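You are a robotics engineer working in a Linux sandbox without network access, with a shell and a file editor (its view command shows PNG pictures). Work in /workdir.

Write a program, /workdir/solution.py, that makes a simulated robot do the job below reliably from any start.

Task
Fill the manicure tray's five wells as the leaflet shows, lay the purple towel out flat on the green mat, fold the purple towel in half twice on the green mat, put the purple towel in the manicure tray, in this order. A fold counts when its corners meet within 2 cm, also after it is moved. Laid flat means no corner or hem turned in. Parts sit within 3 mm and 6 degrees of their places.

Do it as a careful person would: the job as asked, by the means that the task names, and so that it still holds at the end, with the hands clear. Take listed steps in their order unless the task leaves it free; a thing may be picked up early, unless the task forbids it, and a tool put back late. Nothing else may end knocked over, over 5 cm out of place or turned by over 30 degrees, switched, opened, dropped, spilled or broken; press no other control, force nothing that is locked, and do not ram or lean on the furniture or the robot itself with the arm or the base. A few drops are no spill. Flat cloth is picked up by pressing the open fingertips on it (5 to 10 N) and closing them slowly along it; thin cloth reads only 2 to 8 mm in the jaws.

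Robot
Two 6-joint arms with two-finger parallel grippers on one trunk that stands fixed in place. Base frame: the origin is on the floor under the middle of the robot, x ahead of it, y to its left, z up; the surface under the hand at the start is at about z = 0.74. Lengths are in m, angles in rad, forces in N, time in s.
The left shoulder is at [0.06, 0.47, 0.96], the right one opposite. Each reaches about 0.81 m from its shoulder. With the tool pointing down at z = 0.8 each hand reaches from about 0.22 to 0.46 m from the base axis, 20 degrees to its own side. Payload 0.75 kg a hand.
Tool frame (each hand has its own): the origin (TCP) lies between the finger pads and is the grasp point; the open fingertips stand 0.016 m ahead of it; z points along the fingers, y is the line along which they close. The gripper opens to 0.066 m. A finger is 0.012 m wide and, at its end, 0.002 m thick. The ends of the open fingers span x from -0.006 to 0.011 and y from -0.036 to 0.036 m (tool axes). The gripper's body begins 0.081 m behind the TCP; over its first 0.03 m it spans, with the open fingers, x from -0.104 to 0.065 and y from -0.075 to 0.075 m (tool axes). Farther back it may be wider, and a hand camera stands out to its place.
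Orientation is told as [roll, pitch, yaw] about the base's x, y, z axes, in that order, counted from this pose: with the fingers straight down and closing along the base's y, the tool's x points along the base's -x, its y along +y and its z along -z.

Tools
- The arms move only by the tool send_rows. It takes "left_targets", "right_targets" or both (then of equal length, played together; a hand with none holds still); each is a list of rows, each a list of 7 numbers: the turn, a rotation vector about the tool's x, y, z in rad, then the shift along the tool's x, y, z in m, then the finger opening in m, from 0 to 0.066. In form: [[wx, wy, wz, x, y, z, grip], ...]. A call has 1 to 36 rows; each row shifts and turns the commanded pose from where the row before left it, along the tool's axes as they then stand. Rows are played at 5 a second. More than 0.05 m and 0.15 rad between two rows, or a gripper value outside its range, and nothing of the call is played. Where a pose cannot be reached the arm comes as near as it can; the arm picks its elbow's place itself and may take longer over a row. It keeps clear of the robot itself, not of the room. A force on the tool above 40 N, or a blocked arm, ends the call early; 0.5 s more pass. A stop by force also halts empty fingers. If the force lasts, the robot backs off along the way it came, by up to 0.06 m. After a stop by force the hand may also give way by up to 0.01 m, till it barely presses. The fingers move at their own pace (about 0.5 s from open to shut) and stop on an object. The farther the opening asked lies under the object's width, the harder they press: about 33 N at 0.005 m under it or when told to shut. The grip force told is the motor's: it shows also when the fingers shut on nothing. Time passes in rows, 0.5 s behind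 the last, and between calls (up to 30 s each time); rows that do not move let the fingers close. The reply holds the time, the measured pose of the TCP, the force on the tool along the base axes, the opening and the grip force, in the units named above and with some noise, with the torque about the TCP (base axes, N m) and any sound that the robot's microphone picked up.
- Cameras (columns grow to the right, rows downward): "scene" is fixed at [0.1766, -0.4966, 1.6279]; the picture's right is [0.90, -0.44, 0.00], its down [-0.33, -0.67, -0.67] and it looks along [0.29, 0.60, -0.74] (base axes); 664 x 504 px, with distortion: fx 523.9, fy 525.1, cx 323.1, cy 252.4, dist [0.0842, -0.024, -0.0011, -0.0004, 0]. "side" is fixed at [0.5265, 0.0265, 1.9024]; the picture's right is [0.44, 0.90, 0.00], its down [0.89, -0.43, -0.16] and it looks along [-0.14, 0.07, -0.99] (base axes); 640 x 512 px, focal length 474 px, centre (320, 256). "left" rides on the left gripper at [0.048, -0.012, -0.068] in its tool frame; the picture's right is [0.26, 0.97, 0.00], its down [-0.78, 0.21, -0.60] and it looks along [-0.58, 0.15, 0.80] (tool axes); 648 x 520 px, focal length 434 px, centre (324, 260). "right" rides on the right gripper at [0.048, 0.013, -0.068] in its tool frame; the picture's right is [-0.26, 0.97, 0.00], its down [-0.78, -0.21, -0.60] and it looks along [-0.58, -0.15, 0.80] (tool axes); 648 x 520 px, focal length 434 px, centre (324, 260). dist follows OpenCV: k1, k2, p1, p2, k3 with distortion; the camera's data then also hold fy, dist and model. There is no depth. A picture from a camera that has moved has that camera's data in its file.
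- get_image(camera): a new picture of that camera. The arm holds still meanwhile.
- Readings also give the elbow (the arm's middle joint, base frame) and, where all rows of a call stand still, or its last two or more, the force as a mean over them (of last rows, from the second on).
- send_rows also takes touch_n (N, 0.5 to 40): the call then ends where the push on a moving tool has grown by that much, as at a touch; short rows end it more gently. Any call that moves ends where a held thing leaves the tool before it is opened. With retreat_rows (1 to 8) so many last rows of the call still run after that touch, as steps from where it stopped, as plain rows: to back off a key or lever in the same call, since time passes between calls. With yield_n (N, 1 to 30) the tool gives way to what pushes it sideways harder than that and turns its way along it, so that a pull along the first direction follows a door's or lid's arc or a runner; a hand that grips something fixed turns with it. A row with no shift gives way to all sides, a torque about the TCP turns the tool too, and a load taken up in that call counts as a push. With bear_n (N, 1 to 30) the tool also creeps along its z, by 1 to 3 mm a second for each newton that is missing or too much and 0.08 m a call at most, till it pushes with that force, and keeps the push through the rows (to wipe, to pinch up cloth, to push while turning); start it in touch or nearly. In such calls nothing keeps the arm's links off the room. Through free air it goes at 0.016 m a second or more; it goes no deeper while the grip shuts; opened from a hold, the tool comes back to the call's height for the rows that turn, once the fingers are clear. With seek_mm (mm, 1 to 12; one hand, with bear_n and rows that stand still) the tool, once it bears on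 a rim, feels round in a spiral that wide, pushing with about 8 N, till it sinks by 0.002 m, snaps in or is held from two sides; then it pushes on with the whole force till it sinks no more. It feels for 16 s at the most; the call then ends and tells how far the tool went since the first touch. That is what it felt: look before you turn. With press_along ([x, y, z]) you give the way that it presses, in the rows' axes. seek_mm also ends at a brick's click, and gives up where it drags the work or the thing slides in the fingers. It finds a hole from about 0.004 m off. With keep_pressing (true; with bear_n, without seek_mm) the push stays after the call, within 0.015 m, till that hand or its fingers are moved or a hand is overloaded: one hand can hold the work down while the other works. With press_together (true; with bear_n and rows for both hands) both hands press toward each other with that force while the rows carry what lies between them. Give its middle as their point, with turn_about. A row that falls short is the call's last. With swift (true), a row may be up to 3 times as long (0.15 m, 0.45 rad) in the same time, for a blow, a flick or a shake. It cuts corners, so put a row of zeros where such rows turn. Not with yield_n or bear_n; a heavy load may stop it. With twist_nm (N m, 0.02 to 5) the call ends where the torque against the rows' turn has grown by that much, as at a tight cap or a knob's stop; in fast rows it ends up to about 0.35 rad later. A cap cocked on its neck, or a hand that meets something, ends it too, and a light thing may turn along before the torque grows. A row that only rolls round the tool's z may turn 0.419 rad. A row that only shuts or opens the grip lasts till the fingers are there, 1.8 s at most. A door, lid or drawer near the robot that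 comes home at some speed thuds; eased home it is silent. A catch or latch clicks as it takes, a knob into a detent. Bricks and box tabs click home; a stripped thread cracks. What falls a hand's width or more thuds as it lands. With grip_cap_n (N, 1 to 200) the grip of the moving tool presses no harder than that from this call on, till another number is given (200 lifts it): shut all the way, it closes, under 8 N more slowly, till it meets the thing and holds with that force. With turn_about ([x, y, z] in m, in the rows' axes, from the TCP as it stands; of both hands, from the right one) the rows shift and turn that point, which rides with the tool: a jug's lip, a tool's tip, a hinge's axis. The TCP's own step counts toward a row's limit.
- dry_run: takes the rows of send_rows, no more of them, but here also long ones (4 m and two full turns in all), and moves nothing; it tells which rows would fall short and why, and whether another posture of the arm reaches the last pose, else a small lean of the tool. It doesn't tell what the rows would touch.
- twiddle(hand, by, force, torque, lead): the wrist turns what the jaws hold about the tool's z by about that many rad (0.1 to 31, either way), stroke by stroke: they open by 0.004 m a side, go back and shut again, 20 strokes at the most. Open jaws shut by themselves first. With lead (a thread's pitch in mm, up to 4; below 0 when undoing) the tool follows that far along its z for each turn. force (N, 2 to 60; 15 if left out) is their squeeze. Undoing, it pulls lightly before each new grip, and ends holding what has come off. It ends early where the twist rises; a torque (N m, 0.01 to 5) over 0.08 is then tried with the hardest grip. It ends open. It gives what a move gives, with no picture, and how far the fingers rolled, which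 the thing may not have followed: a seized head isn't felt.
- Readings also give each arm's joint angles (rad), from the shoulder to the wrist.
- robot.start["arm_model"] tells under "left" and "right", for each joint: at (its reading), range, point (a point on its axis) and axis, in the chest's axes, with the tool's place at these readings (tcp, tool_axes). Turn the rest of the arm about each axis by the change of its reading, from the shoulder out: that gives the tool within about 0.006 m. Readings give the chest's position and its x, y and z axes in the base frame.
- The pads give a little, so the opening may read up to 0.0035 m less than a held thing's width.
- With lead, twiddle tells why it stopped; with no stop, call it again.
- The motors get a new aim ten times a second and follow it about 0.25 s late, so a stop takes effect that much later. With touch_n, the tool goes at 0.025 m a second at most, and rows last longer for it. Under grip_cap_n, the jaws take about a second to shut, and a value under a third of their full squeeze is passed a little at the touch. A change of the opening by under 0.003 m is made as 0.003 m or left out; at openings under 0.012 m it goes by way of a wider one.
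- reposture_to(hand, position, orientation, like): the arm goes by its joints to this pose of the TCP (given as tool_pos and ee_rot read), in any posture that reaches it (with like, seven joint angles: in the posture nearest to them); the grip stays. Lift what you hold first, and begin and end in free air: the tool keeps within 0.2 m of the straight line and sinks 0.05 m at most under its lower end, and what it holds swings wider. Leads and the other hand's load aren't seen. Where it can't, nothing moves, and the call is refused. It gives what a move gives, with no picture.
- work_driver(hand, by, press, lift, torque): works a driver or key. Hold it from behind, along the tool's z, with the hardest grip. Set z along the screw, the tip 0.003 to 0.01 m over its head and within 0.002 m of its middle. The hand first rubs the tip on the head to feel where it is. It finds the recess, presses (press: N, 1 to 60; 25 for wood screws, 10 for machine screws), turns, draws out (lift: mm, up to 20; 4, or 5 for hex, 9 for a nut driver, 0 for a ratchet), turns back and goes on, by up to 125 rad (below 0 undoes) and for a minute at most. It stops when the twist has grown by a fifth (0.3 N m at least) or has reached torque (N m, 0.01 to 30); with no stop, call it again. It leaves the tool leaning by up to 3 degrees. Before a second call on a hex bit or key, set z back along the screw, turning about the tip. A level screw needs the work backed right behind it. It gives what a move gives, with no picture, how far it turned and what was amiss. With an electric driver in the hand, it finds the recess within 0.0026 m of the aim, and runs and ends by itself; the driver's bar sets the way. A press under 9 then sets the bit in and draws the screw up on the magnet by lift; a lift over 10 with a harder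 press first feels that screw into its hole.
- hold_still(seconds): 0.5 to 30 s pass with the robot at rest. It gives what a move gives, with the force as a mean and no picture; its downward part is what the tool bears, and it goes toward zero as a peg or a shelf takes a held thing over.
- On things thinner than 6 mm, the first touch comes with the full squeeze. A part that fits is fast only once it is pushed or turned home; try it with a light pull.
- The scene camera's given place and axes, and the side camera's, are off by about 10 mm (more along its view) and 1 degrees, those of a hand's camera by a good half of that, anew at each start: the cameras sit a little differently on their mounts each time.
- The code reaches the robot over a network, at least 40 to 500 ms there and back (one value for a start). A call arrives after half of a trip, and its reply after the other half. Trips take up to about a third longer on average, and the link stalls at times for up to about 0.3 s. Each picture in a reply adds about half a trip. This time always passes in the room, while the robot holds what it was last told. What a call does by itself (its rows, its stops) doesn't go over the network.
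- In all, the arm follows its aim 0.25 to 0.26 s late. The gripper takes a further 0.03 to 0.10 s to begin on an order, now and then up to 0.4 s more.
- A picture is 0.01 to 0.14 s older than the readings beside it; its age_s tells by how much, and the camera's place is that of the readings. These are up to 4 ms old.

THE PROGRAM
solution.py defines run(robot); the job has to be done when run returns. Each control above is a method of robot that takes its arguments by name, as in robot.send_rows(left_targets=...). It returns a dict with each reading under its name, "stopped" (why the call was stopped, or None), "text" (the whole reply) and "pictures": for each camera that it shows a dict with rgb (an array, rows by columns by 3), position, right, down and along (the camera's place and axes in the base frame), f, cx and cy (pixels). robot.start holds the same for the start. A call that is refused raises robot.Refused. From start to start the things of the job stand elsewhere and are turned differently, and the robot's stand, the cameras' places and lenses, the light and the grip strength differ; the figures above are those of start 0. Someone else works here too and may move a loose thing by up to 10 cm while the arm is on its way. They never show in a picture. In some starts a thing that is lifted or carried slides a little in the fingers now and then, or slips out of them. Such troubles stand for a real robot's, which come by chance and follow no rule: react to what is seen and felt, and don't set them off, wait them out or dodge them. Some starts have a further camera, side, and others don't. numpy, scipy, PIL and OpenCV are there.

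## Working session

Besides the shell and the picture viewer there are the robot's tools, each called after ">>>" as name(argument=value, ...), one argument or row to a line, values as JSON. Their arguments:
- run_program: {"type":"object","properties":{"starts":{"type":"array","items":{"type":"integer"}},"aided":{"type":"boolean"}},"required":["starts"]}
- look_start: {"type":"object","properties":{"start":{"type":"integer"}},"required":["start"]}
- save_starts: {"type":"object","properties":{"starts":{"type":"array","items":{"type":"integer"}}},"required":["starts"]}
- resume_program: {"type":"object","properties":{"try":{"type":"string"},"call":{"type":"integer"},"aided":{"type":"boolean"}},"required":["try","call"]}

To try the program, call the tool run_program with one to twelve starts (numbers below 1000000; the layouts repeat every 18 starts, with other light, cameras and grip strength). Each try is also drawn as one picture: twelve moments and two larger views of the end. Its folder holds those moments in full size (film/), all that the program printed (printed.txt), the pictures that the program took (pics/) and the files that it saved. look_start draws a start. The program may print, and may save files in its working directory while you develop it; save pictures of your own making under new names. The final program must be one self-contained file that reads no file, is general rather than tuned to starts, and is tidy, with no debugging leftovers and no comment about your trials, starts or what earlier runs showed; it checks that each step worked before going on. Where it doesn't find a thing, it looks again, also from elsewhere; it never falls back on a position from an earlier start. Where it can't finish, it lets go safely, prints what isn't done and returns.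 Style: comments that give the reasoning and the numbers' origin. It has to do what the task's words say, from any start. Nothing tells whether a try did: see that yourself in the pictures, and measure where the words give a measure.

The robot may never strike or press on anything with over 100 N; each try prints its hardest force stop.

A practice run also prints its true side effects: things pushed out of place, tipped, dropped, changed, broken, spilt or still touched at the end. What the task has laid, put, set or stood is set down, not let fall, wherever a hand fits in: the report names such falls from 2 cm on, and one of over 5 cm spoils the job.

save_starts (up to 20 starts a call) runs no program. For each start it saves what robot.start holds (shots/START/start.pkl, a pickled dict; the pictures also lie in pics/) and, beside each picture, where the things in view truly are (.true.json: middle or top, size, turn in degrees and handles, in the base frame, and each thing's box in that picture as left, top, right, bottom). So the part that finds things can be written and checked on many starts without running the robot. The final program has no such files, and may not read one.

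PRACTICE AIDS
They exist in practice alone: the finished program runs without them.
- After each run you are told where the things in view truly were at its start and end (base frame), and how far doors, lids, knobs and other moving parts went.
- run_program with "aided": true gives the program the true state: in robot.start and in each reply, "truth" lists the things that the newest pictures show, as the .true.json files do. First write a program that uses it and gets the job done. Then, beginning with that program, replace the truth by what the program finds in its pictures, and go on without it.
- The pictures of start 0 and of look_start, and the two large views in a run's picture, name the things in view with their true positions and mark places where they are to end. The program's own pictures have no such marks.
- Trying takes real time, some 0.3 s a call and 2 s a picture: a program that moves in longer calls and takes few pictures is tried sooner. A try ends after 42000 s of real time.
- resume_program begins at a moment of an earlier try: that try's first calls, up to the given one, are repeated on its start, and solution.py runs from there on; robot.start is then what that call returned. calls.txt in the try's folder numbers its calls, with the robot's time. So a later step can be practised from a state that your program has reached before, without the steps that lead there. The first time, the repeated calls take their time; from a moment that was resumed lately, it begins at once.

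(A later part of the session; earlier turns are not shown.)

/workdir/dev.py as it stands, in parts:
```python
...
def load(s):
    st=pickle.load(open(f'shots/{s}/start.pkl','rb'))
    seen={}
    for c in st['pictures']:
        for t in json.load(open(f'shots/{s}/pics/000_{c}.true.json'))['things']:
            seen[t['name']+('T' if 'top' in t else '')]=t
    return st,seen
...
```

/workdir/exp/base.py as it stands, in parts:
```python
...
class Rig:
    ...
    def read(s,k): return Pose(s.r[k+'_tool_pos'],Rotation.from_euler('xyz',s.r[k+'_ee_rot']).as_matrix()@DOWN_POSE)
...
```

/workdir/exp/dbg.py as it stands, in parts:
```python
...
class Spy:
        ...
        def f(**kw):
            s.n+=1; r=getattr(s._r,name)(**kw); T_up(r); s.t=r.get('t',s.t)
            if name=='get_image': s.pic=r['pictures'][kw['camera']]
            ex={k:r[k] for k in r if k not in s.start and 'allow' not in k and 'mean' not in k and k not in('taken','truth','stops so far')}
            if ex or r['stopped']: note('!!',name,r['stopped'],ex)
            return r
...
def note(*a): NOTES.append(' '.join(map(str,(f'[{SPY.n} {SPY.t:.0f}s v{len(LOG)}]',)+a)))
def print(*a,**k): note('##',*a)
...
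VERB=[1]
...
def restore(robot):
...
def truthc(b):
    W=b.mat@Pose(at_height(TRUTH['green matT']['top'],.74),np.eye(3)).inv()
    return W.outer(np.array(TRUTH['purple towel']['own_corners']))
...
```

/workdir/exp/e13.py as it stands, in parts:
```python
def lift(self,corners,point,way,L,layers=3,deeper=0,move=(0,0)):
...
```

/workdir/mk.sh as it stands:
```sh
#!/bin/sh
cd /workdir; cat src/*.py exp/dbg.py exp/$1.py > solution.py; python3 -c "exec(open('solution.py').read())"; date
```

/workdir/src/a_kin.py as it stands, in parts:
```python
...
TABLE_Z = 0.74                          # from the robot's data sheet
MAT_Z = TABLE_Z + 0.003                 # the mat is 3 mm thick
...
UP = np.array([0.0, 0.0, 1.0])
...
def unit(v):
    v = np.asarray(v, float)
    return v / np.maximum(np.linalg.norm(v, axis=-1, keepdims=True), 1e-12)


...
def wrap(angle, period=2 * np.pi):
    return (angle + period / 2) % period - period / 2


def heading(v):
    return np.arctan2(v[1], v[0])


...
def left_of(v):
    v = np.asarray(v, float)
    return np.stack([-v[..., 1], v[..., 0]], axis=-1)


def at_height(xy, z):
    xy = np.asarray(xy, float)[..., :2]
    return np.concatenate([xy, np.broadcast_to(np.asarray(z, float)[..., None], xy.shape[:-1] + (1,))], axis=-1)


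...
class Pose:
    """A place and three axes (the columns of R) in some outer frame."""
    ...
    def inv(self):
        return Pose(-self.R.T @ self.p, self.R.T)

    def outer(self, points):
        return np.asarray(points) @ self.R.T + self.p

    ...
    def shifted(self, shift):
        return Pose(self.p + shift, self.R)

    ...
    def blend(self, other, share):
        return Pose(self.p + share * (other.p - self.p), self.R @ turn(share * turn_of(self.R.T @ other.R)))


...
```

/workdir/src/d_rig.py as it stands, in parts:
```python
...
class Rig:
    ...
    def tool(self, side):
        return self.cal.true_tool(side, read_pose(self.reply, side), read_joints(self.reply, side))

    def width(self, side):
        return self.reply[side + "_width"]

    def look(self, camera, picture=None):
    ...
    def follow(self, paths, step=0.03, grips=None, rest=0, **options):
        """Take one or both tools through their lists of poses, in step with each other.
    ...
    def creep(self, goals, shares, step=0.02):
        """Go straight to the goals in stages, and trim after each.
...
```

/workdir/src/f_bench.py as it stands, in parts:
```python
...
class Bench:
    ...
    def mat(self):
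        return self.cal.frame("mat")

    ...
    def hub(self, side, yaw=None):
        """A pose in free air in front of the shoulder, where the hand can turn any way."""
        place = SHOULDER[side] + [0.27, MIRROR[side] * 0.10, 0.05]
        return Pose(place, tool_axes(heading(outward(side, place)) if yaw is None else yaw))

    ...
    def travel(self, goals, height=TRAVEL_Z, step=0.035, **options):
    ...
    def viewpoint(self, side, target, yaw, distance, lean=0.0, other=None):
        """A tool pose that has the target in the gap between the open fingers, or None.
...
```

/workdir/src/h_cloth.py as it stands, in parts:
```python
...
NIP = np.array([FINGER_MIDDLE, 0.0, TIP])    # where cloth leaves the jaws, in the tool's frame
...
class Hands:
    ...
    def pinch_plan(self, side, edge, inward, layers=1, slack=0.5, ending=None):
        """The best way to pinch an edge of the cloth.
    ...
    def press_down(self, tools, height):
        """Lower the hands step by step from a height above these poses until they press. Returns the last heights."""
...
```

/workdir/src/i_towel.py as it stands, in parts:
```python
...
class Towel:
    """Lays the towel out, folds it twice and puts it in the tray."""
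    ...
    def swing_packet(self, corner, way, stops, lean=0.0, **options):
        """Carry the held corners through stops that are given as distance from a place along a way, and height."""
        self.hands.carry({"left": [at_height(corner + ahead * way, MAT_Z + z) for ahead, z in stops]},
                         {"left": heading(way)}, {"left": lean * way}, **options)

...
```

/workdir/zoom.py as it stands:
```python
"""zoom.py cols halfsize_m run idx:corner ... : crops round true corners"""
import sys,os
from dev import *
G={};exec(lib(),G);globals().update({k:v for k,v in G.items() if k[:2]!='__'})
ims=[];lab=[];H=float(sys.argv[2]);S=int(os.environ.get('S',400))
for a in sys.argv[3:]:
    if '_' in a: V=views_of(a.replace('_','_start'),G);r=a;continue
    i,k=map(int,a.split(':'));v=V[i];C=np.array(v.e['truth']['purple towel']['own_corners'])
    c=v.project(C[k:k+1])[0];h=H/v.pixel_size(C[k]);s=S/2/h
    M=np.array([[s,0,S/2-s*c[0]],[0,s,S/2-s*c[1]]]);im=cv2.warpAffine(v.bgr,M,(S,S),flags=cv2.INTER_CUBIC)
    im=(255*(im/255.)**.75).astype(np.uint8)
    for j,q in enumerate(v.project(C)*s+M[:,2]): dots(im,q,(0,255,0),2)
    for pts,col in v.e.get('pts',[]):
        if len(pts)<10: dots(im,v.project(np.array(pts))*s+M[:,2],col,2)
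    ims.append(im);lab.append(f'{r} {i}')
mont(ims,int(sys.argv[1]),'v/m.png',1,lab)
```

```bash
cd /workdir && cat src/d_rig.py; sed -n 1,277p src/f_bench.py
```

```text
# ======================================================================================
# Moving the arms
# ======================================================================================

OTHER = {"left": "right", "right": "left"}


class Setback(Exception):
    """A step went wrong in a way that a fresh look and a new attempt may mend."""


class Failure(Exception):
    """The job cannot be finished."""


def box_points(low, high, spacing):
    """Points that cover the surface of a box."""
    axes = [np.linspace(a, b, max(2, int(round((b - a) / spacing)) + 1)) for a, b in zip(low, high)]
    points = np.stack(np.meshgrid(*axes), axis=-1).reshape(-1, 3)
    return points[np.any((points == low) | (points == high), axis=1)]


def finger_points():
    points = []
    for z in (0.016, 0.010, 0.003, -0.005, -0.014, -0.024, -0.034, -0.045, -0.057, -0.07):
        x0, x1, y0, y1 = (np.interp(-z, -FINGER[:, 0], FINGER[:, i]) for i in range(1, 5))
        points += [[x, y, z] for x in np.linspace(x0, x1, 2 + int((x1 - x0) / 0.011)) for y in (y0, y1)]
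    return np.array(points)


# The rigid parts of a hand in its tool frame, measured in the other hand's pictures:
# rail, motor and wrist, the bracket on one side, the camera on the other.
HAND_BOXES = (((-0.025, -0.075, -0.105), (0.025, 0.075, -0.081)), ((-0.035, -0.035, -0.235), (0.035, 0.035, -0.105)),
              ((-0.106, -0.028, -0.148), (-0.05, 0.028, -0.103)), ((0.04, -0.025, -0.092), (0.066, 0.025, -0.068)))
HAND_POINTS = np.vstack([box_points(low, high, 0.024) for low, high in HAND_BOXES])
FINGER_POINTS = finger_points()
ELBOW_POINTS = 0.06 * np.vstack([np.eye(3)[:2], -np.eye(3)[:2]])


def jaw_points(width):
    one = FINGER_POINTS + [0, width / 2, 0]
    return np.vstack([one, one * [1, -1, 1]])


def arm_points(side, tool):
    """Points on the hand, without its fingers, on the forearm's underside and flanks, and round the elbow."""
    q = joints_for(side, tool)
    elbow = SHOULDER[side] + turn_z(MIRROR[side] * q[0]) @ turn([0, q[1], 0]) @ UPPER_ARM
    spine = np.linspace(tool.outer([0, 0, -HAND]), elbow, 10)[:7]
    flank = 0.04 * at_height(left_of(outward(side, elbow)), 0.0)
    return np.vstack([tool.outer(HAND_POINTS), spine - 0.035 * UP, spine + flank, spine - flank, elbow + ELBOW_POINTS])


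def box_distance(points, low, high):
    beyond = np.maximum(np.asarray(low) - points, points - np.asarray(high))
    return norm(np.maximum(beyond, 0)) + np.minimum(beyond.max(axis=-1), 0)


class Rig:
    """The robot, driven by true tool poses in the table's frame."""

    def __init__(self, robot):
        self.robot, self.reply = robot, robot.start
        self.cal = Calibration(robot.start)
        self.fixed_cameras = [name for name in robot.start["pictures"] if name not in SHOULDER]
        self.command = {side: read_pose(self.reply, side) for side in SHOULDER}   # rows count from this
        self.aim = dict(self.command)                          # where each tool is meant to be
        self.trim = {side: np.zeros(6) for side in SHOULDER}   # extra command that overcomes friction
        self.grip = {side: OPEN for side in SHOULDER}
        self.adrift = set()                                    # arms whose command is only guessed
        self.gains = {}

    # ---- sensing ----

    def tool(self, side):
        return self.cal.true_tool(side, read_pose(self.reply, side), read_joints(self.reply, side))

    def width(self, side):
        return self.reply[side + "_width"]

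    def look(self, camera, picture=None):
        picture = picture or self.robot.get_image(camera=camera)["pictures"][camera]
        view = View(camera, picture, self.gains.get(camera))
        self.gains[camera] = view.gains
        if camera in SHOULDER:
            view.joints = read_joints(self.reply, camera)
            self.hide_fingers(view, self.width(camera))
        view.pose, view.tray = self.cal.camera_pose(view), self.cal.frame("tray")
        for side in SHOULDER.keys() - {camera}:
            self._hide_arm(view, side)
        return view

    def hide_fingers(self, view, width):
        for sign in (-1, 1):
            for i in range(4):
                corners = view.project(finger_corners(FINGER[i:i + 2], width, sign), self.cal.mount[view.camera])
                view.hidden |= grown(hull_mask(view.shape, corners), 3 if i == 0 else 8)

    def _hide_arm(self, view, side):
        tool = self.tool(side)
        joints = joint_frames(side, read_joints(self.reply, side))[0]
        cube = box_points([-0.045] * 3, [0.045] * 3, 1)
        solids = [tool.outer(box_points(low, high, 1)) for low, high in HAND_BOXES]
        solids += [tool.outer(finger_corners(FINGER, self.width(side), sign)) for sign in (-1, 1)]
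        solids += [np.vstack([cube + joints[i], cube + joints[i + 1]]) for i in (1, 2)]
        mask = np.zeros(view.shape, bool)
        for solid in solids:
            if view.pose.inner(solid)[:, 2].min() > 0.03:
                mask |= hull_mask(view.shape, view.project(solid))
        view.hidden |= grown(mask, 3)

    # ---- moving ----

    def follow(self, paths, step=0.03, grips=None, rest=0, **options):
        """Take one or both tools through their lists of poses, in step with each other.

        `step` is the most metres per row, `grips` the openings to reach evenly on the way,
        and `rest` the number of still rows at the end.
        """
        for side in paths:
            if read_joints(self.reply, side)[2] < 0.2:   # the elbow is bent the wrong way
                self.adrift.add(side)
                self.refresh_command(side)
        lines = {side: [self.command[side]] + [
            within_reach(side, self.cal.reading_for(side, pose).nudged(self.trim[side])) for pose in path]
            for side, path in paths.items()}
        # Rows that each leg needs; a row may turn by 0.15 rad at the most.
        legs = np.max([[max(norm(b.p - a.p) / step, norm(a.twist_to(b)[:3]) / min(0.14, 8 * step), 1e-6)
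                        for a, b in zip(line, line[1:])] for line in lines.values()], axis=0)
        stops = np.r_[0, np.cumsum(legs)]
        count = int(np.ceil(stops[-1]))
        progress = np.interp(np.linspace(0, stops[-1], count + 1), stops, np.arange(len(stops)))
        rows = {}
        for side, line in lines.items():
            poses = [line[int(s)].blend(line[min(int(s) + 1, len(line) - 1)], s % 1) for s in progress]
            poses[1:-1] = [drawn_in(side, pose) for pose in poses[1:-1]]
            openings = np.interp(progress[1:], [0, len(line) - 1], [self.grip[side], {**self.grip, **(grips or {})}[side]])
            moves = [a.inv() @ b for a, b in zip(poses, poses[1:])]
            rows[side] = [[*turn_of(move.R), *move.p, opening] for move, opening in zip(moves, openings)]
            rows[side] += [[0.0] * 6 + [openings[-1]]] * rest
            self.command[side], self.aim[side] = line[-1], paths[side][-1]
        self._play(rows, options)

    def set_jaws(self, openings, **options):
        """Run each named hand's jaws through its list of openings; the arms hold still."""
        self._play({side: [[0.0] * 6 + [opening] for opening in series] for side, series in openings.items()}, options)

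    def _play(self, rows, options):
        for first in range(0, len(next(iter(rows.values()))), 36):   # a call takes 36 rows at the most
            targets = {side + "_targets": np.array(part[first:first + 36], float).tolist() for side, part in rows.items()}
            self.reply = self.robot.send_rows(**targets, **options)
            self.grip.update({side: targets[side + "_targets"][-1][6] for side in rows})
            short = [key for key in self.reply if "out of reach" in key]
            if self.reply["stopped"] or short:
                for side in rows:
                    self.command[side], self.aim[side] = read_pose(self.reply, side), self.tool(side)
                    self.trim[side][:] = 0
                    self.adrift.add(side)
                if self.reply["stopped"]:
                    raise Setback(f"the move was stopped: {self.reply['stopped']}")

    def move(self, side, pose, step=0.03, **options):
        self.follow({side: [pose]}, step, **options)

    def refresh_command(self, side):
        """After a stop, make the commanded pose known again by naming it outright."""
        if side in self.adrift:
            self.adrift.discard(side)
            pose = within_reach(side, self.command[side])
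            try:
                self.reply = self.robot.reposture_to(
                    hand=side, position=pose.p.tolist(), like=np.insert(joints_for(side, pose), 2, 0.0).tolist(),
                    orientation=Rotation.from_matrix(pose.R @ DOWN_POSE).as_euler("xyz").tolist())
                self.command[side] = pose
            except self.robot.Refused:
                pass   # the guess is good to a centimetre, which the trim makes up for

    def miss(self, side):
        """The twist from where the tool is to where it is meant to be."""
        return self.tool(side).twist_to(self.aim[side])

    def retrim(self, side, gain=0.85):
        """Lean the command against the soft joints' lag, for the moves that follow."""
        limit = np.r_[[0.06] * 3, [0.025] * 3]
        self.trim[side] = np.clip(self.trim[side] + gain * self.miss(side), -limit, limit)

    def creep(self, goals, shares, step=0.02):
        """Go straight to the goals in stages, and trim after each.

        Friction holds a joint back by the same amount as long as it keeps its direction,
        so what one stage measures is right for the next.
        """
        starts = dict(self.aim)
        for share in shares:
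            self.follow({side: [starts[side].blend(goal, share)] for side, goal in goals.items()}, step)
            for side in goals:
                self.retrim(side)


# ======================================================================================
# The workplace: what stands where, and how a hand gets about in it
# ======================================================================================

TRAVEL_Z = TABLE_Z + 0.22   # a carried bottle clears a standing one at this height of the TCP

# The bench's fixed surroundings in the mat's frame, measured in the scene camera's pictures.
WALL_Y = 0.575              # the wall on the left
TABLE_FRONT = -0.225        # the table's front edge
BOARDS = ((0.19, -0.26, 0.26), (0.135, -1.1, -0.48))   # leaflet stands: front foot x, y from, y to
BOARD_SLOPE, BOARD_HEIGHT = 0.6, 0.27                  # they lean back by 0.6 rad
OTHER_KIT = ((-0.15, -1.1, 0.0), (0.15, -0.565, 0.05))  # someone else's work, to the right
PLINTH = ((-0.3, -0.7, 0.0), (0.18, 0.7, 0.845))       # the robot's own, in the base frame


class Bench:
    """What is known of the things on the table, and the moves that keep clear of them."""

    def __init__(self, rig):
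        self.rig, self.cal = rig, rig.cal
        self.places = {}     # part -> pose of its foot, for the parts that stand or lie about
        self.loads = {}      # side -> (part, its pose in the tool's frame)
        self.heap = None     # search tree of points in the towel, as long as that is only in the way

    @property
    def mat(self):
        return self.cal.frame("mat")

    @property
    def tray(self):
        return self.cal.frame("tray")

    def ground(self, xy):
        """The points of the table, the mat or the tray that lie at these places."""
        points = at_height(xy, TABLE_Z)
        for landmark, size in LANDMARKS.items():
            local = self.cal.frame(landmark).inner(points)[..., :2]
            points[..., 2] = np.where(np.all(np.abs(local) < size[:2] / 2, axis=-1), TABLE_Z + size[2], points[..., 2])
        sunken = box_distance(self.tray.inner(points)[..., :2], *COMPARTMENT) < 0
        points[..., 2] = np.where(sunken, TABLE_Z + TRAY_FLOOR, points[..., 2])
        return points

    # ---- clearance ----

    def gap(self, points, ignore=(), ground=True):
        """The least distance from these points to anything known."""
        local = self.mat.inner(points)
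        gaps = [WALL_Y - local[:, 1], box_distance(local, *OTHER_KIT), box_distance(points, *PLINTH)]
        for foot, y_from, y_to in BOARDS:
            front = (foot - local[:, 0]) * np.cos(BOARD_SLOPE) + local[:, 2] * np.sin(BOARD_SLOPE)
            gaps.append(np.max([front, y_from - local[:, 1], local[:, 1] - y_to, local[:, 2] - BOARD_HEIGHT], axis=0))
        if ground:
            gaps.append(points[:, 2] - MAT_Z)
        if "tray" not in ignore:
            size = LANDMARKS["tray"]
            gaps.append(box_distance(self.tray.inner(points), size * [-0.5, -0.5, 0], size * [0.5, 0.5, 1]))
        gaps += [part.distance(pose.inner(points)) for part, pose in self.places.items() if part not in ignore]
        if self.heap is not None:   # soft, and known only by a hull that is too large
            gaps.append(0.004 + self.heap.query(points, distance_upper_bound=0.04)[0])
        return float(np.min(gaps))

    def room(self, side, tool, width=OPEN, ignore=(), touching=False):
        """The gap round the arm at a pose; with `touching`, the fingertips may be on the ground."""
        body, jaws = arm_points(side, tool), jaw_points(width)
        if side in self.loads and self.loads[side][0] not in ignore:
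            part, held = self.loads[side]
            jaws = np.vstack([jaw_points(part.grip_width), held.outer(part.skin)])
        return min(self.gap(body, ignore), self.gap(tool.outer(jaws), ignore, ground=not touching))

    def apart(self, side, tool, other=None):
        """The gap between this arm at a pose and the other one, where it is or at `other`."""
        other = other or self.rig.aim[OTHER[side]]
        clouds = [np.vstack([arm_points(arm, pose), pose.outer(jaw_points(OPEN))])[::2]
                  for arm, pose in ((side, tool), (OTHER[side], other))]
        return float(cdist(*clouds).min())

    def allows(self, side, tool, spare=0.012):
        return reachable(side, tool, -0.015) and reachable(side, self.cal.reading_for(side, tool), spare)

    # ---- travel ----

    def hub(self, side, yaw=None):
        """A pose in free air in front of the shoulder, where the hand can turn any way."""
        place = SHOULDER[side] + [0.27, MIRROR[side] * 0.10, 0.05]
        return Pose(place, tool_axes(heading(outward(side, place)) if yaw is None else yaw))

    def _swing(self, side, start, end):
        """Poses from start to end with the joints moving evenly, so that none runs into its stop."""
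        first, last = joints_for(side, start), joints_for(side, end)
        path = []
        for share in np.linspace(0, 1, 3 + int(np.abs(last - first).max() / 0.2))[1:-1]:
            pose = joint_frames(side, first + share * (last - first))[2]
            path.append(pose.shifted(UP * max(0.0, min(start.p[2], end.p[2]) - pose.p[2])))
        return path + [end]

    def route(self, side, goal, height=TRAVEL_Z):
        """Up to the travel height, across, and down; by way of the hub where that gives more room."""
        start = self.rig.aim[side]
        up, over = (pose.shifted(UP * max(0.0, height - pose.p[2])) for pose in (start, goal))
        best = None
        for pull in (0.0, 0.3, 0.6, 1.0):
            stops = [up]
            for end in (up, over) if pull else ():
                q, home = joints_for(side, end), joints_for(side, self.hub(side))
                stops.append(joint_frames(side, q + pull * (home - q) * [1, 1, 1, 1, 1, 0])[2])
            path = [pose for a, b in zip(stops, stops[1:] + [over]) for pose in self._swing(side, a, b)]
            room = min(self.room(side, pose) for pose in path[:-1])
            if best is None or room > best[0] + 0.003:
                best = (room, path)
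            if room > min(0.03, self.room(side, up), self.room(side, over)) - 0.002:
                break
        return [up] + best[1] + [goal]

    def low_height(self, side, goal):
        """The lowest travel height at which hand and load keep 2 cm from everything, or nearest to that."""
        def room(height):
            route = self.route(side, goal, height)[1:-1]
            between = [a.blend(b, share) for a, b in zip(route, route[1:]) for share in (0.25, 0.5, 0.75)]
            return min(0.02, *(self.room(side, pose) for pose in route + between))

        best = (-np.inf, None)
        for height in max(self.rig.aim[side].p[2], goal.p[2]) + np.array([0.0, 0.025, 0.05, 0.08, 0.12]):
            best = max(best, (round(room(height), 3), -height))
            if best[0] >= 0.02:
                break
        return -best[1]

    def travel(self, goals, height=TRAVEL_Z, step=0.035, **options):
        routes = {}
        for side, goal in goals.items():
            if side in self.rig.adrift:
                self.rig.move(side, self.route(side, goal, height)[0])
                self.rig.refresh_command(side)
            self.rig.trim[side][:] = 0
            routes[side] = self.route(side, goal, height)
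        count = max(len(route) for route in routes.values())
        routes = {side: route + route[-1:] * (count - len(route)) for side, route in routes.items()}
        if len(routes) == 2 and min(self.apart("left", *pair) for pair in zip(routes["left"], routes["right"])) < 0.05:
            first = max(SHOULDER, key=lambda side: MIRROR[side] * self.rig.aim[side].p[1])   # it is in the other's way
            self.rig.follow({first: routes.pop(first)}, step, **options)
        self.rig.follow(routes, step, **options)

    # ---- looking ----

    def viewpoint(self, side, target, yaw, distance, lean=0.0, other=None):
        """A tool pose that has the target in the gap between the open fingers, or None.

        The hand leans outward by as much more than `lean` as it takes to get there. It keeps
        away from the other hand, if that one's pose is given as `other`.
        """
        window = unit([-0.4, -0.1 * MIRROR[side], 0.9])
        bearing = heading(outward(side, target))
        for extra in np.arange(0, 1.0, 0.07):
            for twist in (0.0, 0.3, -0.3):
                R = tool_axes(yaw + twist, lean + extra, bearing)
                tool = Pose(target - R @ (window * distance + self.cal.told_mount[side].p), R)
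                if (tool.p[0] > 0.2 and self.allows(side, tool) and self.room(side, tool) > 0.035
                        and (other is None or self.apart(side, tool, other) > 0.07)):
                    return tool
        return None

    def fixed_views(self, pictures=None):
        """Pictures of the fixed cameras, leaving out one that is dazzled."""
        views = [self.rig.look(camera, pictures and pictures[camera]) for camera in self.rig.fixed_cameras]
        return [view for view in views if np.median(view.value) < 0.93 and view.paint("green").any()]

    def clutter(self, view):
        """Where the parts are in a view, with a margin."""
        poses = {**self.places, **{part: self.rig.tool(side) @ held for side, (part, held) in self.loads.items()}}
        mask = np.zeros(view.shape, bool)
        for part, pose in poses.items():
            points = pose.outer(part.skin + 0.005 * unit((part.skin - UP * part.height / 2) / [1, 1, 3]))
            if view.pose.inner(points)[:, 2].min() > 0.01:
                mask |= hull_mask(view.shape, view.project(points))
        return grown(mask, 5)

    def mark(self, view, slack=0.02, landmarks=tuple(LANDMARKS)):
        clutter = self.clutter(view)
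        for landmark in landmarks:
            mark_landmark(view, landmark, self.cal.frame(landmark), slack, clutter)

    def find_landmarks_roughly(self):
        pictures = self.rig.robot.start["pictures"]
        views = [self.rig.look(side, pictures[side]) for side in SHOULDER] + self.fixed_views(pictures)
        for yaw in (0.0, 0.8, -0.8, None):
            found = {landmark: search_landmark(views, landmark) for landmark in LANDMARKS}
            if all(place is not None for place in found.values()):
                for landmark, place in found.items():
                    self.cal.put(landmark, place)
                return
            if yaw is not None:
                self.rig.follow({side: [self.hub(side, yaw * MIRROR[side])] for side in SHOULDER}, rest=1)
                views += [self.rig.look(side) for side in SHOULDER] + self.fixed_views()
        raise Setback("the mat or the tray is nowhere to be seen")

    def survey(self):
        """Calibrate by showing both hand cameras the landmarks from many sides. Returns the views."""
        self.find_landmarks_roughly()
        half = LANDMARKS["mat"] / 2
        middle, tray = self.mat.p, self.tray.p
        near_left, far_left, near_right, far_right = (self.mat.outer(half * [x, y, 0]) for y in (1, -1) for x in (-1, 1))
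        # (target, yaw, distance, lean): the yaws and leans vary so that each wrist joint's error shows.
        tour = {"left": [(tray, 1.1, 0.36, 0), (tray, 0.1, 0.40, 0), (tray, 0.0, 0.36, 0.5), (far_left, -0.6, 0.36, 0.3),
                         (middle, -1.2, 0.50, 0.2), (tray, -1.3, 0.34, 0.2), (near_left, -2.3, 0.32, 0),
                         (near_left, -0.6, 0.33, 0), (near_left, 1.2, 0.36, 0)],
                "right": [(middle, 1.2, 0.48, 0.2), (far_right, 0.6, 0.36, 0.3), (near_right, 2.3, 0.30, 0),
                          (far_right, 2.0, 0.36, 0.3), (near_right, 0.9, 0.42, 0.4), (near_right, 0.3, 0.32, 0),
                          (far_right, -0.7, 0.36, 0.3), (near_right, -1.0, 0.34, 0), (near_right, 1.5, 0.38, 0)]}
        views = []
        for stop in range(len(tour["left"])):
            goals = {side: self.viewpoint(side, *tour[side][stop]) or self.hub(side) for side in SHOULDER}
            self.travel(goals, rest=1)
            views += [self.rig.look(side) for side in SHOULDER]
            if stop in (2, 5):
                views += self.fixed_views()
        for side in SHOULDER:
            own = [view for view in views if view.camera == side]
            self.cal.mount[side] = fit_camera_mount(own, self.cal.told_mount[side])
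            for view in own:
                view.hidden[:] = False
                self.rig.hide_fingers(view, OPEN)
        for view in views:
            self.mark(view, 0.08, ["mat"])
        self.cal.adjust(views, [80, 60, 40, 25, 15, 8, 5, 3], learn=False)
        self.find_tray(views)
        for view in views:
            self.mark(view, 0.05)
        self.cal.adjust(views, [80, 60, 40, 25, 15, 8, 5, 3, 2, 1.5, 1.5])
        return views

    def find_tray(self, views):
        place = search_landmark(views, "tray")
        if place is None:
            raise Setback("the tray is nowhere to be seen")
        self.cal.put("tray", turn_wells_forward(views, place))

    def tray_in_place(self, views):
        votes = [tray_votes(view, self.tray, self.clutter(view)) for view in views]
        return sum(np.sum(~vote) for vote in votes) < 30 + 0.08 * sum(map(len, votes))

    def register(self, views):
        """Refine the poses of fresh views by the landmarks' edges. Tells whether the tray is where it was."""
        in_place = self.tray_in_place(views)
        for view in views:
            self.mark(view, landmarks=LANDMARKS if in_place else ["mat"])
        self.cal.loosen("tray", [0.001, 0.001, 0.004])   # it is light, and a part going in may nudge it
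        self.cal.adjust(views, [12, 6, 3, 2, 1.5])
        return in_place

    def sweep(self):
        """Registered pictures of the whole workplace from several sides; follows the tray if it has moved."""
        views = []
        for spot_left, spot_right, yaw in (((0.1, 0.42), (-0.05, -0.05), 0.5), ((-0.12, 0.45), (-0.1, -0.35), -0.4),
                                           ((-0.08, 0.15), (0.0, -0.35), 1.2), ((0.05, 0.42), (-0.1, -0.3), 0.1)):
            self.travel({side: self.viewpoint(side, self.mat.outer([*spot, 0]), yaw * MIRROR[side], 0.4) or self.hub(side)
                         for side, spot in (("left", spot_left), ("right", spot_right)) if side not in self.loads}, rest=1)
            views += [self.rig.look(side) for side in SHOULDER if side not in self.loads]
        views += self.fixed_views()
        if not self.register(views):
            self.find_tray(views)
            for view in views:
                self.mark(view, 0.05)
                view.tray = self.tray
            self.cal.adjust(views, [40, 25, 15, 8, 5, 3, 2, 1.5])
        return views

    def find_heap(self, views):
        """Note where the towel is: in the places that look purple from all sides."""
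        spots = Grid(*WORK_AREA, 0.01).xy.reshape(-1, 2)
        masks = [ndimage.binary_fill_holes(view.paint("purple")) for view in views]
        inside = []
        for z in TABLE_Z + np.arange(0.005, 0.1, 0.01):
            spots = spots[painted_share(views, masks, at_height(spots, z), 3) > 0.85]
            inside += list(at_height(spots, z))
        self.heap = cKDTree(inside) if inside else None
```

```bash
cd /workdir && S=500 python3 zoom.py 3 0.06 062_31 2:0 3:0 4:0 063_31 2:0 3:0 4:0 2>&1 | tail -3
```

```text
(no output)
```

View /workdir/v/m.png

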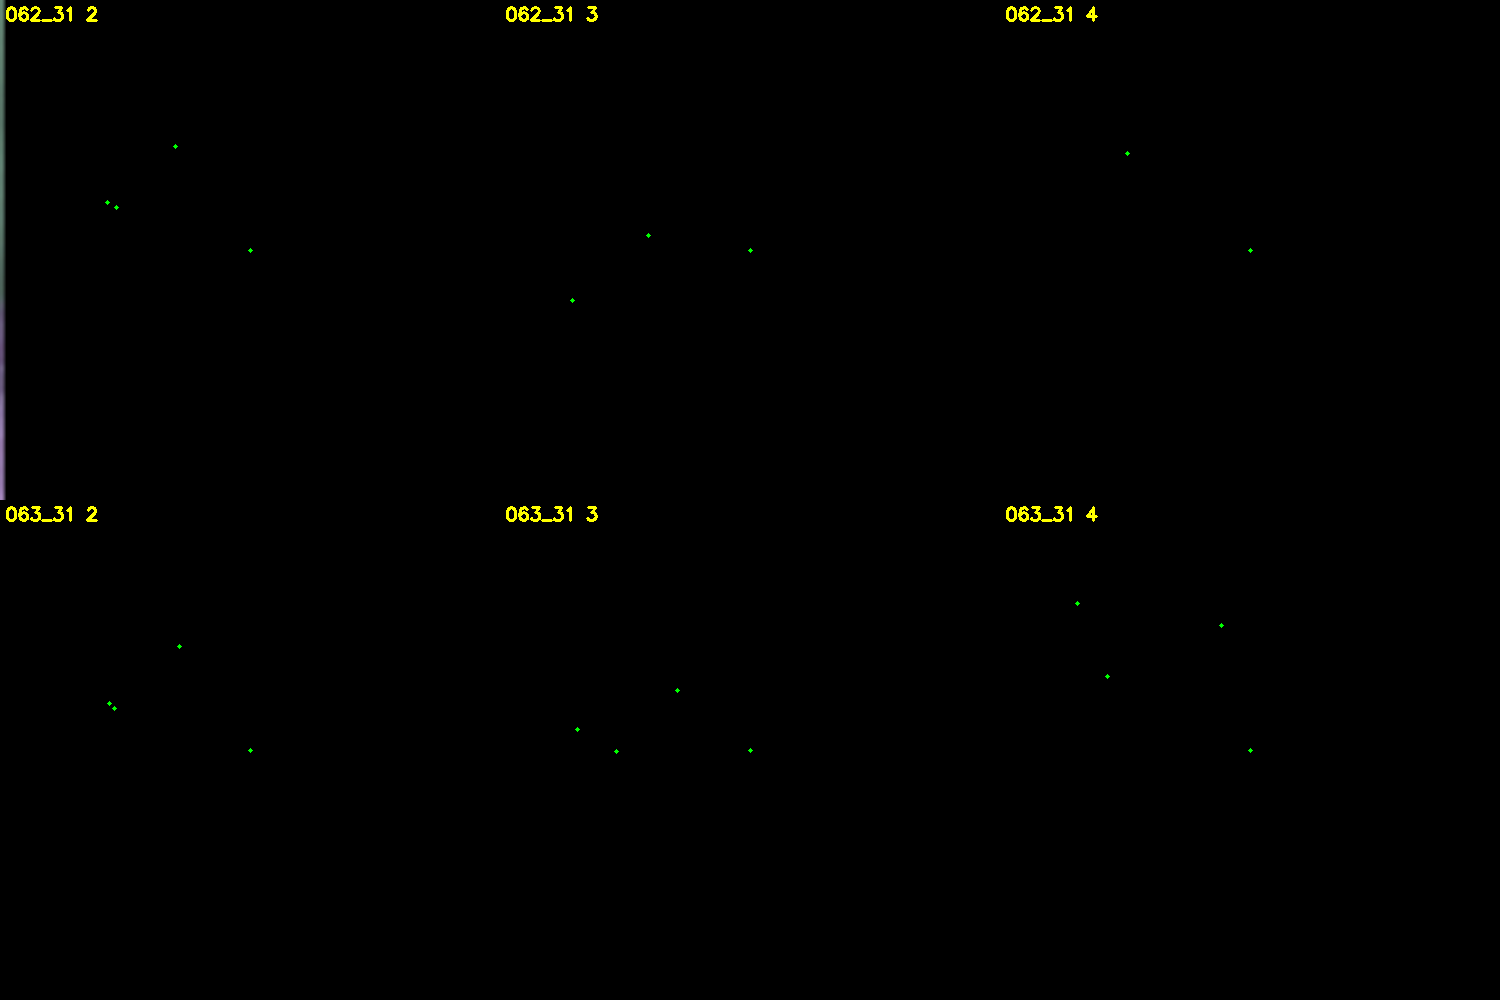

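```bash
cd /workdir && grep -n "up l\|shut l\|RESULT\|  w " runs/060_start31/notes.txt | cut -c1-160; grep -A12 "CKPT stow" runs/075_start43/notes.txt runs/075_start44/notes.txt runs/075_start37/notes.txt runs/075_start45/notes.txt -h | grep "  w \|laid" | cut -c1-100; python3 - <<'E'
import pickle
for r in ['060_start31','075_start43']:
    L=pickle.load(open(f'runs/{r}/log.pkl','rb'));print([(i,e['cam'][0],round(e['tools']['left'][2]*1000,1)) for i,e in enumerate(L) if e['cam']=='left' and .007<e['tools']['left'][2]<.0128], L[0]['pic']['rgb'].shape)
E
```

```text
5:[8 1003s v5] RESULT      measured 19.4
7:[16 1025s v5]    shut l w8.6 nip[348 -91  13] miss[  5  15 -13] 
8:[17 1027s v5]    up l w8.3 nip[352 -71  40] miss[ 1 -5 17] 
9:[18 1030s v5]    w 7.7
11:[24 1051s v7]    w 7.7
12:[25 1052s v7]    w 7.6
13:[26 1058s v7]    w 7.6
[802 1442s v211]    w 12.2
[806 1452s v212]    w 12.0
[807 1458s v212]    w 12.0
[811 1465s v215]    w 12.0
[813 1468s v215]    laid l w12.0 nip[438 423  25] miss[ 0 -1 -1] 
[684 1310s v188]    w 12.4
[688 1321s v189]    w 12.2
[689 1327s v189]    w 12.2
[693 1335s v192]    w 11.9
[695 1338s v192]    laid l w11.9 nip[558 440  25] miss[-2 -1 -1] 
[937 1819s v248]    w 11.1
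[941 1829s v249]    w 11.1
[942 1836s v249]    w 10.8
[946 1844s v252]    w 10.8
[948 1846s v252]    laid l w10.8 nip[555 436  24] miss[ 0 -1  0] 
[694 1158s v214]    w 11.1
[698 1169s v215]    w 10.8
[699 1174s v215]    w 10.5
[703 1180s v218]    w 10.5
[705 1184s v218]    laid l w10.3 nip[501 606  26] miss[-3  0 -2] 
[438 796s v137]    w 11.2
[442 805s v138]    w 11.0
[443 810s v138]    w 10.0
[447 818s v141]    w 9.6
[449 820s v141]    laid l w8.8 nip[563 504  26] miss[-1  1 -2] 
[] (503570,)
[(90, 'l', 12.4), (92, 'l', 12.4), (94, 'l', 12.6), (212, 'l', 12.0)] (80624,)
```

```bash
cd /workdir && grep -A8 "CKPT stow" runs/066_start38/notes.txt | cut -c1-170 | head -12; grep -A6 "CKPT stow\|CKPT even" runs/065_start17/notes.txt runs/066_start42/notes.txt runs/065_start11/notes.txt runs/065_start14/notes.txt runs/065_start28/notes.txt runs/065_start32/notes.txt runs/065_start7/notes.txt| grep "down l\|shut l\|up l\|CKPT st" | cut -c6-120; grep -n "^FINGER" -A10 src/c_calib.py | head -24; sed -n 1,180p src/a_kin.py | grep -n "^def \|^class \|    def \|^[A-Z_]* =" 
```

```text
[457 852s v139] CKPT stow
[466 873s v140]    down l w64.9 nip[416 -93   9] miss[ -1   3 -13] 
[467 877s v140]    shut l w8.5 nip[431 -79  11] miss[  3  15 -17] 
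[468 879s v140]    up l w8.3 nip[431 -61  37] miss[ 2 -2 13] 
[469 881s v140]    w 7.1
[471 884s v141] ## towel: its bottom layer was left behind
[472 885s v141]    open r w65.8 nip[ 311 -165  228] miss[2 2 1] 
[477 897s v141]    open l w25.3 nip[519  32  47] miss[ 2 -2 -4] 
[483 908s v143] footprint 0.0263 506,-85:95 400,73:100 614,-13:103 585,-49:115 553,105:124 | 530,67,47 556,92,27 546,104,26 505,-91,6 open 0.22 top 65
065_start17/notes.txt:[529 965s v153] CKPT stow
065_start17/notes.txt-[538 985s v154]    down l w64.8 nip[328 -85   3] miss[ 0 -1 -5] 
065_start17/notes.txt-[539 990s v154]    shut l w7.2 nip[343 -68   4] miss[ 4  8 -5] 
065_start17/notes.txt-[540 991s v154]    up l w7.1 nip[344 -53  28] miss[ 3 -6 27] 
065_start17/notes.txt-[715 1347s v189]    down l w65.9 nip[326 -81   2] miss[-1  0 -4] 
065_start17/notes.txt-[716 1351s v189]    shut l w7.7 nip[342 -61   4] miss[ 3  6 -5] 
065_start17/notes.txt-[717 1353s v189]    up l w7.4 nip[340 -45  25] miss[ 5 -9 29] 
066_start42/notes.txt-[450 837s v136]    down l w61.7 nip[333 -82  10] miss[  0   0 -13] 
066_start42/notes.txt-[451 842s v136]    shut l w7.8 nip[348 -72  12] miss[  6  15 -17] 
066_start42/notes.txt-[452 843s v136]    up l w7.7 nip[350 -52  27] miss[ 3 -4 23] 
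065_start11/notes.txt:[401 740s v137] CKPT stow
065_start11/notes.txt-[410 762s v138]    down l w65.8 nip[412 -90   5] miss[-3  2 -9] 
065_start11/notes.txt-[411 766s v138]    shut l w8.8 nip[425 -74   8] miss[  3  13 -10] 
065_start11/notes.txt-[412 768s v138]    up l w8.8 nip[424 -54  37] miss[ 3 -7 17] 
065_start14/notes.txt:[425 830s v137] CKPT stow
065_start14/notes.txt-[434 854s v138]    down l w63.6 nip[414 -95  11] miss[ -1   4 -15] 
065_start14/notes.txt-[435 858s v138]    shut l w10.3 nip[427 -85  13] miss[  7  18 -15] 
065_start14/notes.txt-[436 860s v138]    up l w9.9 nip[430 -63  33] miss[ 3 -2 22] 
065_start28/notes.txt:[463 998s v148] CKPT stow
065_start28/notes.txt-[472 1020s v149]    down l w65.4 nip[371 -43   8] miss[ -1   0 -10] 
065_start28/notes.txt-[473 1025s v149]    shut l w10.0 nip[385 -26  10] miss[  4  10 -11] 
065_start28/notes.txt-[474 1027s v149]    up l w9.7 nip[386 -10  34] miss[ 2 -5 21] 
065_start32/notes.txt-[543 1075s v169]    down l w65.1 nip[411 -96  11] miss[ -1   6 -15] 
065_start32/notes.txt-[544 1080s v169]    shut l w9.0 nip[424 -81  13] miss[  6  17 -15] 
065_start32/notes.txt-[545 1082s v169]    up l w8.8 nip[425 -61  31] miss[ 5 -2 23] 
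065_start32/notes.txt:[565 1128s v176] CKPT stow
065_start32/notes.txt-[574 1148s v177]    down l w64.9 nip[406 -46  11] miss[ -1   2 -13] 
065_start32/notes.txt-[575 1153s v177]    shut l w10.6 nip[419 -31  12] miss[  4  15 -13] 
065_start32/notes.txt-[576 1155s v177]    up l w10.1 nip[419 -13  37] miss[ 4 -2 17] 
065_start7/notes.txt-[469 825s v141]    down l w64.8 nip[351 -91  11] miss[ -1   1 -14] 
065_start7/notes.txt-[470 829s v141]    shut l w10.0 nip[366 -77  12] miss[  3  14 -14] 
065_start7/notes.txt-[471 830s v141]    up l w9.6 nip[368 -58  35] miss[ 1 -4 19] 
065_start7/notes.txt:[642 1173s v176] CKPT stow
065_start7/notes.txt-[651 1192s v177]    down l w64.8 nip[347 -95  11] miss[ -1   2 -14] 
065_start7/notes.txt-[652 1197s v177]    shut l w9.6 nip[361 -79  12] miss[  3  12 -14] 
065_start7/notes.txt-[653 1198s v177]    up l w9.2 nip[363 -60  33] miss[ 1 -5 21] 
13:FINGER = np.array([[16, -1.8, 8.2, 0.1, 1.7], [-24, -14.1, 16.8, 3.2, 18.1], [-33, -18, 27, 4, 23],
14-                   [-45, -24, 31, 5, 25], [-55, -24, 29, 5, 26], [-81, -22, 22, 5, 26]]) / 1000
15:FINGER_MIDDLE = 0.003   # the fingertips' middle lies this far along the tool's x
16-
17-# One standard deviation of each thing that may be wrong with an arm's readings. Together they
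18-# give the few millimetres and 2 to 6 degrees that the data sheet names.
19-ARM_SPREAD = np.r_[0.015, 0.008, 0.01, 0.05, 0.03, 0.06,      # joint zeros, rad
20-                   1e-4, 0.0007, 0.002, 0.006, 0.01, 0.02,    # sag, rad per N m
21-                   [0.004] * 6,                               # gear ratios
22-                   [0.008] * 3, [0.002] * 3,                  # turn and place of the hand on the wrist
23-                   [0.005] * 3]                               # place of the shoulder
24-FIXED_CAMERA_SPREAD = np.r_[[0.02] * 3, [0.015] * 3]
25-PLAY_SPREAD = np.r_[[0.0015] * 3, [0.0004] * 3]               # what no model foresees, per picture
16:TABLE_Z = 0.74                          # from the robot's data sheet
17:MAT_Z = TABLE_Z + 0.003                 # the mat is 3 mm thick
18:OPEN = 0.066                            # widest opening of the jaws
19:TIP = 0.016                             # the fingertips stand this far ahead of the TCP
20:UP = np.array([0.0, 0.0, 1.0])
21:DOWN_POSE = np.diag([-1.0, 1.0, -1.0])  # tool axes when ee_rot reads zero
24:SHOULDER = {"left": np.array([0.06, 0.47, 0.96]), "right": np.array([0.06, -0.47, 0.96])}
25:MIRROR = {"left": -1.0, "right": 1.0}   # the left arm counts its three roll joints backwards
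26:UPPER_ARM = np.array([0.0596, 0.0, 0.3])
27:FOREARM = 0.3
28:HAND = 0.1997
31:JOINT_LOW = np.array([-3.0, -1.78, 0.30, -1.8, 0.22, -3.0])
32:JOINT_HIGH = np.array([3.0, 1.205, 3.05, 1.8, 2.17, 3.0])
33:RESERVE = np.array([0, 0, 0, 0.6, 0.06, 0.1])   # planned poses leave this much more for corrections
36:def unit(v):
41:def norm(v):
45:def wrap(angle, period=2 * np.pi):
49:def heading(v):
53:def towards(angle):
57:def left_of(v):
62:def at_height(xy, z):
67:def turn(rotvec):
71:def turn_of(matrix):
75:def turn_z(angle):
79:class Pose:
82:    def __init__(self, p, R):
85:    def __matmul__(self, other):
88:    def inv(self):
91:    def outer(self, points):
94:    def inner(self, points):
97:    def shifted(self, shift):
100:    def nudged(self, twist):
104:    def twist_to(self, other):
107:    def ahead(self, distance):
110:    def blend(self, other, share):
114:def tool_axes(yaw, lean=0.0, lean_to=0.0):
119:def joint_frames(side, q):
133:def joints_for(side, pose):
147:def outward(side, point):
152:def reachable(side, pose, spare=0.012, reserve=0.0):
158:def attainable(side, pose):
163:def drawn_in(side, pose):
169:def within_reach(side, pose):
```

```bash
cd /workdir && cat > exp/e19.py <<'E'
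@spied
def run(robot):
    VERB.clear()
    L=open('/workdir/queue.txt').read().strip().split('\n');open('/workdir/queue.txt','w').write('\n'.join(L[1:]));note('RESULT VAR',L[0])
    b,tag,ex=restore(robot);t=Towel(b);q=ex['q']
    globals().update(b=b,t=t,h=t.hands,rig=b.rig,Q=q)
    exec(open('/workdir/exp/lift.py').read(),globals());exec(L[0],globals())
SPYPICS=[]
E
cat > exp/lift.py <<'E'
k='left'
def begin(q):
    global c,way
    way=unit(q[2]-q[0]);rig.look('scene');L=truthc(b)[:,:2];m=L.mean(0);c=m+way*((L-m)@way).min()
def say(tag,cams=('right','left')):
    for x in cams: rig.look(x)
    D=(truthc(b)[TRUTH['order']]-at_height(c,.74))*1000;D[:,:2]=D[:,:2]@np.array([way,left_of(way)]).T
    T=rig.tool(k);f=lambda n:'%d,%d,%d'%(n[:2]@way,n[:2]@left_of(way),n[2]);s=np.sign(T.R[:2,1]@way)
    tips=[f((T.outer(NIP+[0,x*s*rig.width(k)/2,0])-at_height(c,.74))*1000) for x in (-1,1)]
    W=b.mat@Pose(at_height(TRUTH['green matT']['top'],.74),np.eye(3)).inv()
    note(tag,'w%.1f'%(rig.width(k)*1000),'tips',*tips,'F',np.round(rig.reply[k+'_contact_force']),'C',*[','.join('%d'%round(x) for x in d) for d in D],'mid',f((W.outer(np.array(TRUTH['purple towel']['centre']))-at_height(c,.74))*1000))
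def side_cam(other,ahead=.035):
    p=at_height(c+ahead*way,MAT_Z+.015);best=None
    for yaw in np.arange(-3.1,3.1,.3):
      for lean in (-.3,0,.3,.6):
        for d in (.2,.24,.3):
            T=b.viewpoint('right',p,yaw,d,lean,other=other)
            if T:
                r=(T@rig.cal.mount['right']).p-p;s=abs(unit(r)[:2]@left_of(way))-1.5*d
                if best is None or s>best[0]: best=(s,T,r)
                break
    note('cam',best[2]*1000);return best[1]
def staged(OFF=.01,lead=0.,n=4):
    plan=h.pinch_plan(k,c+OFF*way,way,4,.25)
    b.travel({k:plan.wide.shifted(UP*.09),'right':b.hub('right')},TABLE_Z+.16,grips={k:plan.opening});b.travel({'right':side_cam(plan.wide)})
    rig.creep({k:plan.wide.shifted(UP*.03)},[.5,1.]);z=h.press_down({k:plan.wide},.03)[k];say('down')
    end=plan.shut.shifted(at_height(lead*plan.across,0.))
    for s in np.linspace(0,1,n+1)[1:]:
        rig.follow({k:[plan.wide.blend(end,s).shifted(UP*z)]},.002,grips={k:plan.opening*(1-s)},grip_cap_n=200,rest=3*int(s==1));say('%.2f'%s)
    h.holding[k]=wrap(h.yaw(k)-heading(plan.across));rig.trim[k][:]=0
    rig.follow({k:[plan.shut.shifted(UP*.045)]},.012);say('up')
    t.swing_packet(c,way,[(.105,.12)],step=.018);say('one')
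E
echo 'begin(Q[0]);staged()' > queue.txt; ./mk.sh e19
```

```text
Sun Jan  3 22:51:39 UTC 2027
```

>>> resume_program(
  try="066_start38",
  call=457,
  aided=true,
)

```text
start 38: the program ran to its end; ended at 885 s after 19 calls; force stops 0; side effects: man towel is still touched; picture: runs/077_start38/film.png
truly, at the start (base frame, m): manicure tray middle [0.6, 0.459, 0.751], turned 2.0 degrees; red polish bottle middle [0.36, 0.207, 0.775], turned -31.0 degrees; remover bottle middle [0.385, 0.361, 0.789], turned 8.0 degrees; cuticle cream jar middle [0.405, 0.465, 0.76], turned -149.0 degrees; pink polish bottle middle [0.385, -0.377, 0.775], turned -110.0 degrees; nail buffer block middle [0.378, -0.27, 0.785], turned 90.0 degrees; purple towel middle [0.584, -0.3, 0.762], its own corners [[0.534, -0.203, 0.743], [0.549, -0.337, 0.742], [0.652, -0.415, 0.743], [0.621, -0.148, 0.747]], 28% lying open; green mat top [0.561, 0.07, 0.743], turned 90.0 degrees; manicure tray top [0.568, 0.458, 0.746], turned 92.0 degrees
truly, at the end (base frame, m): manicure tray middle [0.598, 0.459, 0.751], turned 3.0 degrees; red polish bottle middle [0.704, 0.408, 0.783], turned -88.0 degrees; remover bottle middle [0.697, 0.563, 0.797], turned -88.0 degrees; cuticle cream jar middle [0.702, 0.461, 0.768], turned 80.0 degrees; pink polish bottle middle [0.706, 0.36, 0.783], turned -87.0 degrees; nail buffer block middle [0.699, 0.514, 0.793], turned 2.0 degrees; purple towel middle [0.465, -0.027, 0.755], its own corners [[0.423, -0.093, 0.765], [0.423, -0.104, 0.792], [0.428, -0.086, 0.789], [0.418, -0.101, 0.746]], 25% lying open; green mat top [0.561, 0.07, 0.743], turned 90.0 degrees; manicure tray top [0.567, 0.458, 0.746], turned 93.0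 degrees; white round bead middle [0.556, -0.54, 0.753], turned -90.0 degrees; purple round bead middle [0.506, -0.59, 0.753], turned -90.0 degrees; gold flat bead middle [0.606, -0.54, 0.75], turned -90.0 degrees; black round bead middle [0.556, -0.59, 0.753], turned -90.0 degrees
back(f"the move was stopped: {self.reply['stopped']}")
<run_path>.Setback: the move was stopped: stopped in row 4 (left hand): the held thing left the tool; the commanded pose is now the measured one

[19 885s v9] end real 1458 cpu 11 MB 166
```

```bash
cd /workdir && grep -v "^ \|^Trace" runs/077_start38/notes.txt | cut -c1-200; S=480 python3 zoom.py 4 0.07 077_38 3:0 5:0 7:0 7:0 4:0 6:0 8:0 8:0
```

```text
[0 0s v0] RESULT VAR begin(Q[0]);staged()
[0 0s v0] restored stow 852.5 852.6 0.0010000000000000009
[4 859s v3] cam [-103.3 -211.8  177.6]
[12 878s v5] down w64.9 tips -6,-2,2 57,-3,15 F [-9. 14. 16.] C 4,-5,6 0,-2,17 -1,-10,31 13,-2,32 mid 118,-3,15
[15 880s v7] 0.25 w47.4 tips 0,-3,2 46,-3,12 F [-2. -2. 11.] C -1,-7,6 0,-5,18 -9,-12,32 5,-2,34 mid 108,-2,15
[18 882s v9] 0.50 w30.1 tips 16,-4,4 46,-4,11 F [-1. -1. 12.] C 12,-8,5 17,-5,21 5,-13,44 17,-5,40 mid 108,-3,15
[19 885s v9] !! send_rows stopped in row 4 (left hand): the held thing left the tool; the commanded pose is now the measured one {'stopped in row 4 (left hand)': 'the held thing left the tool; the com
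[19 885s v9] Traceback (most recent call last):
<run_path>.Setback: the move was stopped: stopped in row 4 (left hand): the held thing left the tool; the commanded pose is now the measured one

[19 885s v9] end real 1458 cpu 11 MB 166
```

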